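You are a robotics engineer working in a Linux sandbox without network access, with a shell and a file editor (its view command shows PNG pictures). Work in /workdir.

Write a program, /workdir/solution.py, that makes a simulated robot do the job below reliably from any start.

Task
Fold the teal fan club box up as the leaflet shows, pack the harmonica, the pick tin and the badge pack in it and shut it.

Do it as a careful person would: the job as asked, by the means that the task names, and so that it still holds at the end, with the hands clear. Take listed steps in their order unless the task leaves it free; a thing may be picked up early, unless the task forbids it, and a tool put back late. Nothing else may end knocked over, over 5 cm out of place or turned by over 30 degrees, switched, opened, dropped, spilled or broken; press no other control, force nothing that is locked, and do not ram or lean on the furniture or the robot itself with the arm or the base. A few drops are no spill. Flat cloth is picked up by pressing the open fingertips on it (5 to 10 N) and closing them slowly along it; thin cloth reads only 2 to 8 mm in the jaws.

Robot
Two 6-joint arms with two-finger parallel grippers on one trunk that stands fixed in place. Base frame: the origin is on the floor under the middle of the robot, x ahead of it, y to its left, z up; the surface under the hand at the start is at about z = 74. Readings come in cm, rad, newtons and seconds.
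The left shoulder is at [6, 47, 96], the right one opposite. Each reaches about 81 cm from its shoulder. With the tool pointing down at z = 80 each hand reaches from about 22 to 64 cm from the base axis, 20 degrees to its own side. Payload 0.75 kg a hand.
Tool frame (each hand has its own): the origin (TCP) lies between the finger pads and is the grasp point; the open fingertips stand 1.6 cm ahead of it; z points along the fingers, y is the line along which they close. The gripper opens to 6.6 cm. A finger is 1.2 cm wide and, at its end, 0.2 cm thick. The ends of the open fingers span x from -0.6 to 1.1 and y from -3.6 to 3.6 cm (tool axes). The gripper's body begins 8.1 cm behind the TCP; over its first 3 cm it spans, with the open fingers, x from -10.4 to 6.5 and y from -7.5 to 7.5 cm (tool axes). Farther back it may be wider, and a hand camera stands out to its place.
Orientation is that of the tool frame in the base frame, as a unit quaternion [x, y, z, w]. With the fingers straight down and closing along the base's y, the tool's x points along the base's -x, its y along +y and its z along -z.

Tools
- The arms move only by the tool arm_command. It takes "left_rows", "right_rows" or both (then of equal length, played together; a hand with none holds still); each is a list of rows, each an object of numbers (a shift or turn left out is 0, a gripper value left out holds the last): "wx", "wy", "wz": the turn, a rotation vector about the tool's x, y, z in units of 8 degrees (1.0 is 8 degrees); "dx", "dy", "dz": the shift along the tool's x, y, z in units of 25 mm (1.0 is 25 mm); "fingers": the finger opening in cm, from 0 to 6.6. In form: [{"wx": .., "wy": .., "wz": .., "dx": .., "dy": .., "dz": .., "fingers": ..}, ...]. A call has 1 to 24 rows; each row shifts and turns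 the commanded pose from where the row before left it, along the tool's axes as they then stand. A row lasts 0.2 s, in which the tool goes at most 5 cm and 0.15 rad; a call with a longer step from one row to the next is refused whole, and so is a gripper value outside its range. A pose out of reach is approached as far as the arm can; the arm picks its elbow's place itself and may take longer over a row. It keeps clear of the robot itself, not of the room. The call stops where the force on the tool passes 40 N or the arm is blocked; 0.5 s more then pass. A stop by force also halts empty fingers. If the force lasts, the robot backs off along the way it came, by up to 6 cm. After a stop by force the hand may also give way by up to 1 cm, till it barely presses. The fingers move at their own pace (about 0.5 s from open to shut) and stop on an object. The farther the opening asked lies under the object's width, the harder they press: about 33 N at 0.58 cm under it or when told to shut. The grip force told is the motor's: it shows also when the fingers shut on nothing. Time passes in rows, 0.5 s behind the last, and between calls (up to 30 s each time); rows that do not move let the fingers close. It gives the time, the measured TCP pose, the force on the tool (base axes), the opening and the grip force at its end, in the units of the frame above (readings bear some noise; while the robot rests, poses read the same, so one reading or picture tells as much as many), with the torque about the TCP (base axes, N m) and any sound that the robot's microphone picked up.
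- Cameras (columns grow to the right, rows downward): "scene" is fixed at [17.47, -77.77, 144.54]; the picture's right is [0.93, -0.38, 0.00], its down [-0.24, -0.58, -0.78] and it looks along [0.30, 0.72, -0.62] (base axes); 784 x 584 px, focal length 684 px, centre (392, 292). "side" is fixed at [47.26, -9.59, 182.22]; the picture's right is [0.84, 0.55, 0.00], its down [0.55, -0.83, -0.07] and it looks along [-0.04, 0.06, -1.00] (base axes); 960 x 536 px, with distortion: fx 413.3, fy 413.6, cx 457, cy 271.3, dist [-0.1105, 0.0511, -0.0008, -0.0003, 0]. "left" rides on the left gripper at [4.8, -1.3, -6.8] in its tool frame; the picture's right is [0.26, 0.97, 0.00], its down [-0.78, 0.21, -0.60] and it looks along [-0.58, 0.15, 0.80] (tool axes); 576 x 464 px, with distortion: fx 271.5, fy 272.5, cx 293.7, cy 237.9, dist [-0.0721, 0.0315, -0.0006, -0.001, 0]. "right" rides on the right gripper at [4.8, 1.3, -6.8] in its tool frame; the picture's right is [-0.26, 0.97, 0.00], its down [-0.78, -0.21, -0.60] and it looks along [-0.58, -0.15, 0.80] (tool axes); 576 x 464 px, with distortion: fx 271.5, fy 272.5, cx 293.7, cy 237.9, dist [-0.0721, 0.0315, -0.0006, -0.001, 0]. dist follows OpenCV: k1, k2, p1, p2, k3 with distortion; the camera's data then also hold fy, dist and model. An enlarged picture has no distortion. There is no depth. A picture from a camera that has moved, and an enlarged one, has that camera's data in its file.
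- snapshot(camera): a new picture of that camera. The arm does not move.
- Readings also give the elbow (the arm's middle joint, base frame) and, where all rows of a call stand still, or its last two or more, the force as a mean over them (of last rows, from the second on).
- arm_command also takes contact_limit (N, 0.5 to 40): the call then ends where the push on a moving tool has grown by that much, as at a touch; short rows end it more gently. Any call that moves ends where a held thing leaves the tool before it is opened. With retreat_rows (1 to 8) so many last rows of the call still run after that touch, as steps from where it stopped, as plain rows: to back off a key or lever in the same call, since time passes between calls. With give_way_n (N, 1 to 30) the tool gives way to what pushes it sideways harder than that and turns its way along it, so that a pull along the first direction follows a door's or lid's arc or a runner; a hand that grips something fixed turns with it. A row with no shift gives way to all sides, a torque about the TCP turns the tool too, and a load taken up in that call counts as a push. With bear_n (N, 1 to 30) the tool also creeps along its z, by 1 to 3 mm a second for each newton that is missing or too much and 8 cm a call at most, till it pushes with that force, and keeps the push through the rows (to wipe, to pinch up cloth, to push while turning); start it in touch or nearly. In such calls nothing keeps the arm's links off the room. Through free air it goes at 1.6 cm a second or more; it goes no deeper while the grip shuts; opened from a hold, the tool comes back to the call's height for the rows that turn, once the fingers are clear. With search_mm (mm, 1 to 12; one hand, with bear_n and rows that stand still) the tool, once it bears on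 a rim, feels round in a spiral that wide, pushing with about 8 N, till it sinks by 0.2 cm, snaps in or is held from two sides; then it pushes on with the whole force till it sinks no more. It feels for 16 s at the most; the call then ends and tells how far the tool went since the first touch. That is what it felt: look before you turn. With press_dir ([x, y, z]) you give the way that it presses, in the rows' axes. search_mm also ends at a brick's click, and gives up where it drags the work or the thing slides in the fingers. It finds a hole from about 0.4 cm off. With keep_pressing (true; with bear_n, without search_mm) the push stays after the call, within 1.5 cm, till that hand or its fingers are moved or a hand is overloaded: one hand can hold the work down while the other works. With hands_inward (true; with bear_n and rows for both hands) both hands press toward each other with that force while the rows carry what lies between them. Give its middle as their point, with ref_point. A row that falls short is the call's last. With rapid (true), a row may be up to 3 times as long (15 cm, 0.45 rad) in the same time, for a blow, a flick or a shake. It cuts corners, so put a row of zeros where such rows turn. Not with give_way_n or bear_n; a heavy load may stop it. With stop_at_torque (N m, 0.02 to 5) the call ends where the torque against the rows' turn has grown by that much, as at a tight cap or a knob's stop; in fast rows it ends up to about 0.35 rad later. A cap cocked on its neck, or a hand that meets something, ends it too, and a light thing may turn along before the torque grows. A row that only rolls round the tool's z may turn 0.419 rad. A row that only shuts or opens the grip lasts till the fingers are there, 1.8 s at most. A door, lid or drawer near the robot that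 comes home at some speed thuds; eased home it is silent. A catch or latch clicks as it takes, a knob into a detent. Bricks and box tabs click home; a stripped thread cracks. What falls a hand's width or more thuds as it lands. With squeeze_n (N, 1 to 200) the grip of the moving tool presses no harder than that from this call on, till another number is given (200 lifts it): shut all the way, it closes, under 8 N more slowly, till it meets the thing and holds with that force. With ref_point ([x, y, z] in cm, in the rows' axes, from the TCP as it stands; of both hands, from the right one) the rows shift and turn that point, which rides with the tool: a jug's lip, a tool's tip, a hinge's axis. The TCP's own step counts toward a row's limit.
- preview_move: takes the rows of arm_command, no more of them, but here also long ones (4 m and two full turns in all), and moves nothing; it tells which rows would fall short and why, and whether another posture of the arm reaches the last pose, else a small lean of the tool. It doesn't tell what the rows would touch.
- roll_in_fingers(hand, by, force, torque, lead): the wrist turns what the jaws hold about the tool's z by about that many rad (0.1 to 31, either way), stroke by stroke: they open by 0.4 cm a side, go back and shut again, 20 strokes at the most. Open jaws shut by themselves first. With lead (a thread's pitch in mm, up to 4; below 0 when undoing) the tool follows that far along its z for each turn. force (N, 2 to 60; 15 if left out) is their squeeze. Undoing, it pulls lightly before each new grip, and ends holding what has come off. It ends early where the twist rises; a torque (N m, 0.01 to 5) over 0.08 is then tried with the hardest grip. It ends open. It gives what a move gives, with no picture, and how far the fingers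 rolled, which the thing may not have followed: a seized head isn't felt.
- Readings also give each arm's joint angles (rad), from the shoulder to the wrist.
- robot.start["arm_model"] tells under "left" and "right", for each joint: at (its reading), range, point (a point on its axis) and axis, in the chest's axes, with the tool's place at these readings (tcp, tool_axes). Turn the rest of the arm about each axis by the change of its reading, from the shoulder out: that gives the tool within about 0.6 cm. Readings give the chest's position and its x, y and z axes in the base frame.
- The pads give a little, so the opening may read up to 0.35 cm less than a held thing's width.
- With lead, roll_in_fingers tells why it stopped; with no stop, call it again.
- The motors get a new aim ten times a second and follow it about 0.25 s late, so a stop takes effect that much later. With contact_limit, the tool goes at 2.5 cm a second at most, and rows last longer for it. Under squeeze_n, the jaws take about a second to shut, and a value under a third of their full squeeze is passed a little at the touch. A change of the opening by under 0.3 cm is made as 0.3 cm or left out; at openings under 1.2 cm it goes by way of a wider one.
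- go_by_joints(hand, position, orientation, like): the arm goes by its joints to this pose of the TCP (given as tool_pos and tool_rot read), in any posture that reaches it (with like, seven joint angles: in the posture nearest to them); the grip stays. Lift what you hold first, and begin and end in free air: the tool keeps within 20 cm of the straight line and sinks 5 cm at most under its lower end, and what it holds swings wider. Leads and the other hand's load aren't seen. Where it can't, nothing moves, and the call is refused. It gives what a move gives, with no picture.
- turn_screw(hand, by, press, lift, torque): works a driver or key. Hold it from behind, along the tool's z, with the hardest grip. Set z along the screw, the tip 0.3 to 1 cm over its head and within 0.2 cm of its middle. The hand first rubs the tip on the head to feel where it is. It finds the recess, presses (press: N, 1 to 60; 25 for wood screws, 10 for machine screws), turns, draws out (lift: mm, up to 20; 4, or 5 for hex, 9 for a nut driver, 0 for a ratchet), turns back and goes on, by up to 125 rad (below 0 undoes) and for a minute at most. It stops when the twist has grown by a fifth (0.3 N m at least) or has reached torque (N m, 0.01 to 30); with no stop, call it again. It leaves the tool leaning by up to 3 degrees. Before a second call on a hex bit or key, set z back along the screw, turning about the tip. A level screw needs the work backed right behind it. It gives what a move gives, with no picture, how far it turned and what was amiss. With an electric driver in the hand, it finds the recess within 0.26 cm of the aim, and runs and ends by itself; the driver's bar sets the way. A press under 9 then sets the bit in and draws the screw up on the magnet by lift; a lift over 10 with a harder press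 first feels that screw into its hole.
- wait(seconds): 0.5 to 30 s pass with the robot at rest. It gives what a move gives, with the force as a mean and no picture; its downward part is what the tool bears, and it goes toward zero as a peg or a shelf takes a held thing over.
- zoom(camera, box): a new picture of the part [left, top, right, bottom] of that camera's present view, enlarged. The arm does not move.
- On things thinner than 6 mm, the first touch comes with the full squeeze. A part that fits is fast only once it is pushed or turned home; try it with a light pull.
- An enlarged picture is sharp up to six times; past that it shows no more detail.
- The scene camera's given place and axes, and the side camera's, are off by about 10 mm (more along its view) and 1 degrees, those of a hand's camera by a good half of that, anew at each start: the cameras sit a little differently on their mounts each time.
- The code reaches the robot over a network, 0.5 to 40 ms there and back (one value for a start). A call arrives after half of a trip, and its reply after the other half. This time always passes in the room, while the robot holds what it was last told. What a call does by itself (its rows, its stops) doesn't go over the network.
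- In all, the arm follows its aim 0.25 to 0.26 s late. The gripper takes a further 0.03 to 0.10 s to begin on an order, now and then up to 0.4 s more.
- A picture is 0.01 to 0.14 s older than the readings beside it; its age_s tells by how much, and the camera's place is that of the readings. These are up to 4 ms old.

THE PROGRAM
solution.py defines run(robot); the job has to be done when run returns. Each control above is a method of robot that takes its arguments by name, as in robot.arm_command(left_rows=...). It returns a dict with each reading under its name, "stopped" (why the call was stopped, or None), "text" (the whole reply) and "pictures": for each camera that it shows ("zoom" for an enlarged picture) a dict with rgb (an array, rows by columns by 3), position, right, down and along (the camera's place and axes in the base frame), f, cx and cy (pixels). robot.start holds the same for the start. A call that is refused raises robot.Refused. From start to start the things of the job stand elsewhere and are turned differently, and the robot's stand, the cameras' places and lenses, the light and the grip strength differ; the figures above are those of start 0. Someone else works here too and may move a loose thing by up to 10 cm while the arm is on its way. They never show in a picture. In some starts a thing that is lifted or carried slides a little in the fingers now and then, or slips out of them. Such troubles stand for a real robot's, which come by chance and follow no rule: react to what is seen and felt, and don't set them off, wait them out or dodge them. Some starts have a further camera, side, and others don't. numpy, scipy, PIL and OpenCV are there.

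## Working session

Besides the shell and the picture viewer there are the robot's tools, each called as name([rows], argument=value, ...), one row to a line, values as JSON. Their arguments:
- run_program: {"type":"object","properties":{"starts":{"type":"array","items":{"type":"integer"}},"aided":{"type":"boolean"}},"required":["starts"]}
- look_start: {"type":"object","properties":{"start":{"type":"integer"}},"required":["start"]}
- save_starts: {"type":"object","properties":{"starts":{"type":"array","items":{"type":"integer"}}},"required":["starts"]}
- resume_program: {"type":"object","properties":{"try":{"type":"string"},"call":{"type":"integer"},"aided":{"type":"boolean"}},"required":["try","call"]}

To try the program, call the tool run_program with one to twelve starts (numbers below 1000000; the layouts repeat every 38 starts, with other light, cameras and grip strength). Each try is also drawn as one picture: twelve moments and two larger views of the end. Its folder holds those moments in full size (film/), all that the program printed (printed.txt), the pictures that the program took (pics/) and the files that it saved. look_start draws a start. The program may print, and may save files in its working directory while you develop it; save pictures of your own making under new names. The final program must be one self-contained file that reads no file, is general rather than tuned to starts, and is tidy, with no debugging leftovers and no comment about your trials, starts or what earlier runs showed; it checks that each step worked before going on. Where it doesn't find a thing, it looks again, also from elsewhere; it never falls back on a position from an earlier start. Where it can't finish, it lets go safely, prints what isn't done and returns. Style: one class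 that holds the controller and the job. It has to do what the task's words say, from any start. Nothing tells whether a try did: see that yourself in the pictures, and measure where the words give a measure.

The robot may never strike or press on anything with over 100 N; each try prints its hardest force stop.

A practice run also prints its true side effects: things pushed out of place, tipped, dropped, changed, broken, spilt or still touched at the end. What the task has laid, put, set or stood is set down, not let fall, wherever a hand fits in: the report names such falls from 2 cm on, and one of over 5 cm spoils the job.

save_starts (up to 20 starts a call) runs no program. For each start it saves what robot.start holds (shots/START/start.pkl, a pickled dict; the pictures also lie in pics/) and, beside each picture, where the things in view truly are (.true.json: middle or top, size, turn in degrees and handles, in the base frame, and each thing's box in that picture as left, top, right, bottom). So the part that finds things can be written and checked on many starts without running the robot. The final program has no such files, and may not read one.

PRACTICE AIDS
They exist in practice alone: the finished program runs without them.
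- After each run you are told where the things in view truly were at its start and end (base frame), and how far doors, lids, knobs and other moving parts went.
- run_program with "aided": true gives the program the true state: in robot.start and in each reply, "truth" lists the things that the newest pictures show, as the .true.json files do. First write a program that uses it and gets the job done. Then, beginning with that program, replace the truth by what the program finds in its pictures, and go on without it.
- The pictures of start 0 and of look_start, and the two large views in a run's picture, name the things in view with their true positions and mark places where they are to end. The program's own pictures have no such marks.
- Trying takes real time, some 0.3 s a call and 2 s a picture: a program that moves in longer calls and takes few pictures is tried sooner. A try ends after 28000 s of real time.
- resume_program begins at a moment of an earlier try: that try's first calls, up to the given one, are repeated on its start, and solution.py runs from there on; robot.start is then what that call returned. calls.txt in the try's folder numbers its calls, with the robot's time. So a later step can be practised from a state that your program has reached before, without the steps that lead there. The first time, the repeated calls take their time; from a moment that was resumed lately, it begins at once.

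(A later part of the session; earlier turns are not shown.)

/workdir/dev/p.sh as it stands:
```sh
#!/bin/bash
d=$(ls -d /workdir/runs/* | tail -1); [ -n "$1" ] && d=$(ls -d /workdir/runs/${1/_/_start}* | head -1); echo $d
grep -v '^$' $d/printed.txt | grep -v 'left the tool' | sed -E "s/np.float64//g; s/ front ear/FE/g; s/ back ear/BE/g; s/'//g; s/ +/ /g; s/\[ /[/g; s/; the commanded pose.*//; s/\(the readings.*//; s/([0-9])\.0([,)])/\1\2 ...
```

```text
truly, at the start (base frame, cm): teal fan club box middle [32.3, -11.8, 74.2], turned -152.0 degrees; harmonica middle [50.6, 18.6, 75.8], turned 72.0 degrees; teal fan club box inside top [32.4, -11.9, 74.3], turned -152.0 degrees; pick tin middle [43.0, 21.0, 75.8], turned 72.0 degrees; badge pack middle [33.9, 23.9, 75.9], turned 72.0 degrees; teal fan club box left side middle [41.8, -6.8, 74.2], turned to -0.0 degrees (shut 90.0, open 0.0); picking board middle [41.5, 21.5, 74.4], turned 72.0 degrees; teal fan club box front wall middle [27.1, -1.9, 74.2], turned to -0.0 degrees (shut 90.0, open 0.0); teal fan club box back wall middle [37.5, -21.7, 74.2], turned to -0.1 degrees (shut 90.0, open 0.0); teal fan club box right side middle [22.9, -16.8, 74.2], turned to -0.0 degrees (shut 90.0, open 0.0); teal fan club box wall top middle [25.8, 0.6, 74.2], turned to -0.0 degrees (shut 90.0, open 0.0); teal fan club box left front ear middle [36.5, 3.1, 74.2], turned to -0.0 degrees (shut 90.0, open 0.0); teal fan club box left back ear middle [46.9, -16.7, 74.2], turned to -0.0 degrees (shut 90.0, open 0.0); teal fan club box inner wall middle [24.5, 3.1, 74.2], turned to 0.0 degrees (shut 90.0, open 0.0); teal fan club box right front ear middle [17.7, -6.8, 74.2], turned to -0.0 degrees (shut 90.0, open 0.0);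 teal fan club box right back ear middle [28.1, -26.6, 74.2], turned to -0.0 degrees (shut 90.0, open 0.0)
truly, at the end (base frame, cm): teal fan club box middle [37.8, -34.2, 100.2], turned -71.0 degrees; harmonica middle [50.6, 18.6, 75.8], turned 72.0 degrees; teal fan club box inside top [38.0, -34.1, 100.3], turned -71.0 degrees; pick tin middle [43.0, 21.0, 75.8], turned 72.0 degrees; badge pack middle [33.9, 23.9, 75.9], turned 72.0 degrees; teal fan club box inner wall middle [29.9, -36.5, 101.3], turned to 96.4 degrees (shut 90.0, open 0.0); teal fan club box front wall middle [29.2, -36.9, 101.1], turned to 89.5 degrees (shut 90.0, open 0.0); teal fan club box wall top middle [28.8, -36.0, 103.4], turned to 82.7 degrees (shut 90.0, open 0.0); teal fan club box left side middle [34.6, -26.3, 99.3], turned to 88.4 degrees (shut 90.0, open 0.0); teal fan club box right front ear middle [31.1, -41.3, 103.1], turned to 89.6 degrees (shut 90.0, open 0.0); teal fan club box right side middle [39.6, -40.6, 105.6], turned to 89.7 degrees (shut 90.0, open 0.0); teal fan club box left back ear middle [43.4, -25.3, 101.8], turned to 80.4 degrees (shut 90.0, open 0.0); teal fan club box right back ear middle [46.6, -34.8, 105.9], turned to 82.7 degrees (shut 90.0, open 0.0); teal fan club box back wall middle [48.0, -29.9, 101.9], turned to -1.6 degrees (shut 90.0, open 0.0); teal fan club box lid middle [57.8, -25.9, 103.2], turned to -1.2 degrees (shut 90.0, open 0.0); teal fan club box left lid wing middle [55.1, -17.4, 99.5], turned to 1.3 degrees (shut 90.0, open 0.0)
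truly, parts that move: teal fan club box left side turns from 90 (shut) to 0 (open) degrees: -0 at the start, -0 to 144.3 on the way, 88.4 at the end; teal fan club box front wall turns from 90 (shut) to 0 (open) degrees: -0 at the start, -3.7 to 98.3 on the way, 89.5 at the end; teal fan club box back wall turns from 90 (shut) to 0 (open) degrees: -0.1 at the start, -2.7 to 9.8 on the way, -1.6 at the end; teal fan club box right side turns from 90 (shut) to 0 (open) degrees: -0 at the start, -0 to 140.6 on the way, 89.7 at the end; teal fan club box wall top turns from 90 (shut) to 0 (open) degrees: -0 at the start, -5.8 to 93.9 on the way, 82.7 at the end; teal fan club box left front ear turns from 90 (shut) to 0 (open) degrees: -0 at the start, -22.5 to 141.5 on the way, 90 at the end; teal fan club box left back ear turns from 90 (shut) to 0 (open) degrees: -0 at the start, -22.4 to 137.3 on the way, 80.4 at the end; teal fan club box inner wall turns from 90 (shut) to 0 (open) degrees: 0 at the start, 0 to 122.6 on the way, 96.4 at the end

start 88: the program ran to its end; ended at 1556 s after 924 calls; force stops 4, the hardest at 44 N; side effects: none; picture: runs/071_start88/film.png
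truly, at the start (base frame, cm): teal fan club box middle [48.5, -21.3, 74.2], turned 158.0 degrees; harmonica middle [40.3, 20.1, 75.8], turned -94.0 degrees; teal fan club box inside top [48.4, -21.5, 74.3], turned 158.0 degrees; pick tin middle [48.3, 19.5, 75.8], turned -94.0 degrees; badge pack middle [57.7, 18.8, 75.9], turned -94.0 degrees; teal fan club box right side middle [38.6, -17.2, 74.2], turned to -0.0 degrees (shut 90.0, open 0.0); teal fan club box right back ear middle [34.4, -27.5, 74.2], turned to -0.0 degrees (shut 90.0, open 0.0); teal fan club box right front ear middle [42.9, -6.9, 74.2], turned to -0.0 degrees (shut 90.0, open 0.0); teal fan club box back wall middle [44.2, -31.7, 74.2], turned to -0.1 degrees (shut 90.0, open 0.0); teal fan club box front wall middle [52.7, -11.0, 74.2], turned to -0.0 degrees (shut 90.0, open 0.0); teal fan club box wall top middle [53.8, -8.4, 74.2], turned to -0.0 degrees (shut 90.0, open 0.0); picking board middle [49.8, 19.4, 74.4], turned -94.0 degrees; teal fan club box right lid wing middle [31.1, -38.1, 74.1], turned to 0.0 degrees (shut 90.0, open 0.0); teal fan club box inner wall middle [54.9, -5.8, 74.2], turned to 0.0 degrees (shut 90.0, open 0.0); teal fan club box left side middle [58.3, -25.4, 74.2], turned to -0.0 degrees (shut 90.0, open 0.0); teal fan club box lid middle [40.1, -41.5, 74.1], turned to 0.1 degrees (shut 90.0, open 0.0)
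truly, at the end (base frame, cm): teal fan club box middle [36.3, -10.0, 74.1], turned 178.0 degrees; harmonica middle [35.6, -15.2, 75.2], turned -1.0 degrees; teal fan club box inside top [36.3, -10.2, 74.3], turned 178.0 degrees; pick tin middle [33.4, -8.1, 75.2], turned -90.0 degrees; badge pack middle [39.7, -8.7, 75.3], turned -91.0 degrees; teal fan club box right back ear middle [30.6, -18.1, 76.7], turned to 89.5 degrees (shut 90.0, open 0.0); teal fan club box back wall middle [35.9, -18.7, 76.7], turned to 88.4 degrees (shut 90.0, open 0.0); teal fan club box left back ear middle [41.3, -18.5, 76.7], turned to 89.5 degrees (shut 90.0, open 0.0); teal fan club box lid middle [36.2, -10.6, 79.2], turned to 91.3 degrees (shut 90.0, open 0.0); teal fan club box right lid wing middle [28.6, -10.0, 77.3], turned to 91.1 degrees (shut 90.0, open 0.0); teal fan club box right side middle [28.1, -9.7, 76.7], turned to 89.2 degrees (shut 90.0, open 0.0); teal fan club box left lid wing middle [43.9, -10.6, 77.3], turned to 91.3 degrees (shut 90.0, open 0.0); picking board middle [49.8, 19.4, 74.4], turned -94.0 degrees; teal fan club box left side middle [44.5, -10.3, 76.7], turned to 89.2 degrees (shut 90.0, open 0.0); teal fan club box wall top middle [36.6, -1.6, 79.2], turned to 88.8 degrees (shut 90.0, open 0.0); teal fan club box lid flap middle [36.6, -2.4, 77.2], turned to 88.5 degrees (shut 90.0, open 0.0)
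truly, parts that move: teal fan club box right side turns from 90 (shut) to 0 (open) degrees: -0 at the start, -0 to 145.5 on the way, 89.2 at the end; teal fan club box right back ear turns from 90 (shut) to 0 (open) degrees: -0 at the start, -25.9 to 137.6 on the way, 89.5 at the end; teal fan club box right front ear turns from 90 (shut) to 0 (open) degrees: -0 at the start, -25.9 to 140.1 on the way, 89.6 at the end; teal fan club box back wall turns from 90 (shut) to 0 (open) degrees: -0.1 at the start, -0.6 to 90.5 on the way, 88.4 at the end; teal fan club box front wall turns from 90 (shut) to 0 (open) degrees: -0 at the start, -1.6 to 94.8 on the way, 89.4 at the end; teal fan club box wall top turns from 90 (shut) to 0 (open) degrees: -0 at the start, -3.7 to 95.2 on the way, 88.8 at the end; teal fan club box right lid wing turns from 90 (shut) to 0 (open) degrees: 0 at the start, 0 to 153.8 on the way, 91.1 at the end; teal fan club box inner wall turns from 90 (shut) to 0 (open) degrees: 0 at the start, -0.1 to 126.5 on the way, 90.4 at the end

start 90: the program ran to its end; ended at 1439 s after 874 calls; force stops 4, the hardest at 46 N; side effects: none; picture: runs/071_start90/film.png
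truly, at the start (base frame, cm): teal fan club box middle [44.7, -20.3, 74.1], turned 168.0 degrees; harmonica middle [32.1, 10.8, 75.8], turned -56.0 degrees; teal fan club box inside top [44.7, -20.5, 74.3], turned 168.0 degrees; pick tin middle [38.7, 15.3, 75.8], turned -56.0 degrees; badge pack middle [46.6, 20.6, 75.9], turned -56.0 degrees; picking board middle [40.0, 16.1, 74.4], turned -56.0 degrees; teal fan club box right front ear middle [36.7, -7.0, 74.1], turned to -0.0 degrees (shut 90.0, open 0.0); teal fan club box right side middle [34.3, -18.0, 74.1], turned to -0.0 degrees (shut 90.0, open 0.0); teal fan club box inner wall middle [48.3, -3.9, 74.1], turned to 0.0 degrees (shut 90.0, open 0.0); teal fan club box front wall middle [47.1, -9.4, 74.1], turned to -0.0 degrees (shut 90.0, open 0.0); teal fan club box right back ear middle [31.9, -28.9, 74.1], turned to 0.0 degrees (shut 90.0, open 0.0); teal fan club box wall top middle [47.7, -6.6, 74.1], turned to -0.0 degrees (shut 90.0, open 0.0); teal fan club box back wall middle [42.3, -31.2, 74.1], turned to -0.0 degrees (shut 90.0, open 0.0); teal fan club box left front ear middle [57.5, -11.6, 74.1], turned to -0.0 degrees (shut 90.0, open 0.0); teal fan club box left side middle [55.1, -22.6, 74.1], turned to -0.0 degrees (shut 90.0, open 0.0); teal fan club box right lid wing middle [30.6, -39.9, 74.1], turned to 0.0 degrees (shut 90.0, open 0.0)
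truly, at the end (base frame, cm): teal fan club box middle [36.0, -10.4, 74.1], turned 178.0 degrees; harmonica middle [35.2, -15.3, 75.2], turned 180.0 degrees; teal fan club box inside top [36.0, -10.6, 74.3], turned 178.0 degrees; pick tin middle [32.8, -8.6, 75.2], turned -89.0 degrees; badge pack middle [39.3, -8.5, 75.3], turned -91.0 degrees; teal fan club box right back ear middle [30.3, -18.5, 76.6], turned to 89.5 degrees (shut 90.0, open 0.0); teal fan club box back wall middle [35.6, -19.2, 76.7], turned to 87.5 degrees (shut 90.0, open 0.0); teal fan club box left back ear middle [40.9, -19.0, 76.6], turned to 89.5 degrees (shut 90.0, open 0.0); teal fan club box lid middle [36.0, -11.1, 79.1], turned to 93.1 degrees (shut 90.0, open 0.0); teal fan club box right lid wing middle [28.3, -10.5, 77.1], turned to 89.4 degrees (shut 90.0, open 0.0); picking board middle [40.0, 16.1, 74.4], turned -56.0 degrees; teal fan club box right side middle [27.9, -10.1, 76.7], turned to 90.3 degrees (shut 90.0, open 0.0); teal fan club box left lid wing middle [43.6, -11.1, 77.1], turned to 90.3 degrees (shut 90.0, open 0.0); teal fan club box left side middle [44.1, -10.7, 76.7], turned to 91.3 degrees (shut 90.0, open 0.0); teal fan club box wall top middle [36.3, -2.1, 79.2], turned to 86.9 degrees (shut 90.0, open 0.0); teal fan club box lid flap middle [36.3, -2.9, 76.9], turned to 86.6 degrees (shut 90.0, open 0.0)
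truly, parts that move: teal fan club box right front ear turns from 90 (shut) to 0 (open) degrees: -0 at the start, -20.5 to 136.5 on the way, 89.6 at the end; teal fan club box right side turns from 90 (shut) to 0 (open) degrees: -0 at the start, -0 to 143.5 on the way, 90.3 at the end; teal fan club box inner wall turns from 90 (shut) to 0 (open) degrees: 0 at the start, 0 to 126.2 on the way, 92.2 at the end; teal fan club box front wall turns from 90 (shut) to 0 (open) degrees: -0 at the start, -1.2 to 95.3 on the way, 89.4 at the end; teal fan club box right back ear turns from 90 (shut) to 0 (open) degrees: 0 at the start, -20.5 to 136.8 on the way, 89.5 at the end; teal fan club box wall top turns from 90 (shut) to 0 (open) degrees: -0 at the start, -3.2 to 95.1 on the way, 86.9 at the end; teal fan club box back wall turns from 90 (shut) to 0 (open) degrees: -0 at the start, -1.8 to 90.5 on the way, 87.5 at the end; teal fan club box left front ear turns from 90 (shut) to 0 (open) degrees: -0 at the start, -16.6 to 141.9 on the way, 89.6 at the end

start 91: the program ran to its end; ended at 1459 s after 843 calls; force stops 1, the hardest at 45 N; side effects: none; picture: runs/071_start91/film.png
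truly, at the start (base frame, cm): teal fan club box middle [44.1, -10.5, 74.1], turned 149.0 degrees; harmonica middle [41.1, 21.7, 75.8], turned -98.0 degrees; teal fan club box inside top [44.0, -10.6, 74.3], turned 149.0 degrees; pick tin middle [49.0, 20.6, 75.8], turned -98.0 degrees; badge pack middle [58.5, 19.3, 75.9], turned -98.0 degrees; teal fan club box right back ear middle [29.2, -14.4, 74.1], turned to 0.0 degrees (shut 90.0, open 0.0); teal fan club box right side middle [35.0, -4.9, 74.1], turned to 0.0 degrees (shut 90.0, open 0.0); teal fan club box back wall middle [38.2, -20.0, 74.1], turned to -0.0 degrees (shut 90.0, open 0.0); teal fan club box right lid wing middle [24.3, -24.4, 74.1], turned to 0.0 degrees (shut 90.0, open 0.0); teal fan club box lid middle [32.7, -29.1, 74.1], turned to 0.0 degrees (shut 90.0, open 0.0); teal fan club box right front ear middle [40.9, 4.7, 74.1], turned to -0.0 degrees (shut 90.0, open 0.0); teal fan club box front wall middle [49.9, -1.0, 74.1], turned to -0.0 degrees (shut 90.0, open 0.0); teal fan club box left back ear middle [47.4, -25.5, 74.1], turned to 0.0 degrees (shut 90.0, open 0.0); teal fan club box left side middle [53.2, -16.1, 74.1], turned to -0.0 degrees (shut 90.0, open 0.0); teal fan club box wall top middle [51.4, 1.5, 74.1], turned to -0.0 degrees (shut 90.0, open 0.0); picking board middle [50.5, 20.4, 74.4], turned -98.0 degrees
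truly, at the end (base frame, cm): teal fan club box middle [35.2, -9.0, 74.1], turned 180.0 degrees; harmonica middle [34.9, -14.7, 75.2], turned 0.0 degrees; teal fan club box inside top [35.2, -9.2, 74.3], turned 180.0 degrees; pick tin middle [32.2, -7.6, 75.2], turned -89.0 degrees; badge pack middle [38.5, -7.4, 75.3], turned -91.0 degrees; teal fan club box right back ear middle [29.8, -17.3, 76.7], turned to 89.5 degrees (shut 90.0, open 0.0); teal fan club box back wall middle [35.1, -17.7, 76.7], turned to 88.5 degrees (shut 90.0, open 0.0); teal fan club box left back ear middle [40.5, -17.4, 76.7], turned to 89.5 degrees (shut 90.0, open 0.0); teal fan club box lid middle [35.2, -9.6, 79.2], turned to 91.1 degrees (shut 90.0, open 0.0); teal fan club box right lid wing middle [27.5, -9.3, 77.3], turned to 90.1 degrees (shut 90.0, open 0.0); teal fan club box right side middle [27.0, -9.0, 76.7], turned to 89.2 degrees (shut 90.0, open 0.0); teal fan club box left lid wing middle [42.9, -9.3, 77.3], turned to 90.7 degrees (shut 90.0, open 0.0); picking board middle [50.6, 20.4, 74.4], turned -98.0 degrees; teal fan club box left side middle [43.4, -9.1, 76.7], turned to 89.2 degrees (shut 90.0, open 0.0); teal fan club box wall top middle [35.2, -0.7, 79.2], turned to 89.0 degrees (shut 90.0, open 0.0); teal fan club box lid flap middle [35.2, -1.4, 77.2], turned to 88.7 degrees (shut 90.0, open 0.0)
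truly, parts that move: teal fan club box right back ear turns from 90 (shut) to 0 (open) degrees: 0 at the start, -9.2 to 137.7 on the way, 89.5 at the end; teal fan club box right side turns from 90 (shut) to 0 (open) degrees: 0 at the start, 0 to 139 on the way, 89.2 at the end; teal fan club box back wall turns from 90 (shut) to 0 (open) degrees: -0 at the start, -1 to 90.5 on the way, 88.5 at the end; teal fan club box right lid wing turns from 90 (shut) to 0 (open) degrees: 0 at the start, 0 to 151.9 on the way, 90.1 at the end; teal fan club box lid turns from 90 (shut) to 0 (open) degrees: 0 at the start, -0.3 to 91.1 on the way, 91.1 at the end; teal fan club box right front ear turns from 90 (shut) to 0 (open) degrees: -0 at the start, -9.2 to 138.4 on the way, 89.6 at the end; teal fan club box front wall turns from 90 (shut) to 0 (open) degrees: -0 at the start, -2.2 to 96.6 on the way, 89.4 at the end; teal fan club box left back ear turns from 90 (shut) to 0 (open) degrees: 0 at the start, -11.5 to 142.9 on the way, 89.5 at the end
```

```bash
cd /workdir; W=200 dev/p.sh 071_87 | tail -120
```

```text
/workdir/runs/071_start87
layout 11 (badge pack,3,0.92,1) 0
## 0 see the blank
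== checkpoint s1 call 17 t 24.6
## 1 fold up the sides
 slide 19 (32.3,-11.8,28,0) {harmonica: (50.6,18.6,75.8,72,0),pick tin: (43,21,75.8,72,0),badge pack: (33.9,23.9,75.9,72,0)} aim [0.01 -4 7 ] is [-0.02 -3.92 7 ] F [0 0 3.] w 6.6 0.0
 slide 29 (39.3,-18.8,26,0) aim [0.41 -7.32 7 ] is [0.64 -7.33 7.18] F [-0 -0 -4.] w 6.6 0.0
 slide 38 (40.6,-21.3,26,0) aim [-0.07 -5.59 7 ] is [-0.19 -5.75 7.04] F [-0 0 -5.] w 6.6 0.1
 seen near 72 (39,-21.9,27,0) {near: 63.9} aim [-2.4 -0.04 11 ] is [-2.47 0.09 10.82] F [-6 -1 0.] w 6.6 0.1
 est [38.5 -22.2 26.7]
 seen near 96 (40.2,-21.3,26,0) {near: 83.3} aim [-5.58 -0.06 11 ] is [-5.62 -0.01 10.84] F [-6 -1 -0.] w 6.6 0.0
 est [39.8 -21.5 26.2]
 seen far 146 (36.3,-20.5,4,0) {far: 64.7} aim [4.43 -0.6 11 ] is [4.43 -0.6 10.87] F [3 2 -2.] w 6.56 0.0
 est [35.9 -20.8 3.6]
 seen far 172 (35.5,-20.6,5,0) {far: 85.3,farFE: -6.8,farBE: -6.8} aim [4.92 -0.15 11 ] is [5.12 -0.08 10.8 ] F [5 4 -4.] w 6.56 0.1
 est [35 -20.8 4.6] {farFE: (0,1),farBE: (0,1)}
== checkpoint s2 call 172 t 265.8
## 2 see the box with the left hand
== checkpoint s3 call 199 t 307.3
## 3 crease the inner wall
 STOPPED call 228 stopped in row 2 (right hand): the force on the tool passed its limit at 40 N 
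 STOPPED call 232 stopped in row 10 (right hand): the force on the tool passed its limit at 46 N 
 seen inner 242 (40.4,-20.1,0,0) {inner: 21.4} aim [0.6 18.32 10 ] is [0.57 18.26 9.83] F [-1 -0 2.] w 6.6 0.0
 est [40.1 -20.3 0.2] {farBE: (-1,1)}
 seen inner 266 (41.3,-19.9,0,0) {top: 10.6,inner: 54.3} aim [-0.43 10.17 10.99] is [-0.37 9.98 10.9 ] F [7 8 -1.] w 6.6 0.2
 est [41 -20.1 0.1] {top: (0,0),inner: (63,1),farBE: (-1,1)}
== checkpoint s4 call 266 t 436.6
## 4 fold in theBEs
 ear 299 (39.4,-20,1,0) {inner: 46.9,near: 80,nearBE: 83.2} aim [-4.94 -4.67 11 ] is [-4.93 -4.6 10.92] F [-3 -2 -1.] w 6.6 0.0
 est [39.2 -20.3 0.3] {top: (0,0),inner: (65,1),farBE: (-2,1)}
 ear 312 (39.5,-20,1,0) {far: 82.4,farBE: 80.9} aim [4.96 -4.94 11 ] is [4.84 -4.93 10.85] F [-7 -3 0.] w 6.6 0.0
 est [39.1 -20.4 0.4] {top: (0,0),inner: (65,1)}
== checkpoint s5 call 316 t 545.5
## 5 fold in theFEs
 ear 354 (36,-19.4,0,0) {inner: 43.7,nearFE: 78.8} aim [-4.34 13.14 11 ] is [-4.32 13.24 10.79] F [4 -7 -2.] w 6.6 0.1
 est [35.7 -19.5 0.4] {top: (0,0),inner: (62,1)}
 ear 368 (36,-19.3,1,0) {near: 81.5,nearFE: 71.1,far: 76.1,farFE: 83.6} aim [3.07 15.42 10.99] is [3.07 15.44 10.81] F [5 -7 -3.] w 6.6 0.0
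 est [35.9 -19.7 -0 ] {top: (0,0),inner: (60,1),nearFE: (79,1)}
== checkpoint s6 call 372 t 655.8
## 6 raise the front wall
 raised 393 (36.1,-19.2,1,0) {front: 47.8,top: 13.8,inner: 37.2,near: 74.5,nearFE: 79.2,far: 72.6} aim [-2.99 19.01 11 ] is [-3.16 19.02 10.88] F [5 -8 -3.] w 6.6 0.1
 est [35.9 -19.7 0.2] {top: (2,2),inner: (49,2),near: (77,6)}
== checkpoint s7 call 393 t 688.9
## 7 lock the front wall
== checkpoint straight call 426 t 743.6
 est [35.1 -11.2 1.9] {top: (2,1),inner: (49,1)}
 NOTE call 471 heard: click,click
 seated 477 (35.3,-10.4,2,0) {front: 90.5,top: 93.9,inner: 86.6,near: 89.7,nearFE: 90,far: 89.7,farFE: 90.0} aim [6.8 8.12 5 ] is [7.14 7.56 4.97] F [-3 -1 28.] w 0.0 0.1
 locked 488 (37.4,-35.2,101,104,30) {back: -2.1} aim [-5.87 -20.65 24.23] is [-5.93 -20.73 24.21] F [-1 -1 -2.] w 4.52 0.1
== checkpoint s8 call 488 t 847.2
## 8 fold the flap
fold the flap: the box is not as expected
 hitch 491 (31.6,-5,84,-178,24) {top: 84.3,inner: 94.8} aim [-8.13 -0.5 8.35] is [-8.32 -0.66 8.22] F [-1 -1 2.] w 5.8 0.1
 est [91 -46 -1.1] {top: (92,2),inner: (88,2),flap: (0,18)}
fold the flap: the right hand cannot reach [77.3 -44.6 86.2]
 hitch 504 (37.9,-34,100.2,110,25) aim [-61.36 12.93 24.28] is [-61.35 12.88 24.31] F [1 -1 -1.] w 5.84 0.1
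 est [80.5 -46.5 25.9] {top: (92,2),inner: (88,2),flap: (0,18)}
fold the flap: the box is not as expected
 hitch 515 (75.2,-41.9,85.5,-146,42) {lid: -1.5} aim [-7.61 -0.78 8.51] is [-7.7 -0.82 8.42] F [-10 5 -1.] w 5.84 0.0
 STOPPED call 518 stopped in row 4 (right hand): the force on the tool passed its limit at 40 N 
fold the flap: the right hand was stopped
 hitch 519 (73.6,-42,81.7,-148,37) {back: -0,lid: 0.6} aim [-9.18 -0.09 5.49] is [-9.24 -0.16 5.5 ] F [-11 5 0.] w 5.84 0.0
fold the flap: the box is not as expected
 hitch 532 (-62.2,89.3,59,39) {top: 82.8,inner: 96.3,back: -1.6,lid: -1.2} aim [-0 -2 11.6] is [-0.23 -1.77 11.19] F [-3 12 0.] w 5.88 0.3
Not done
```

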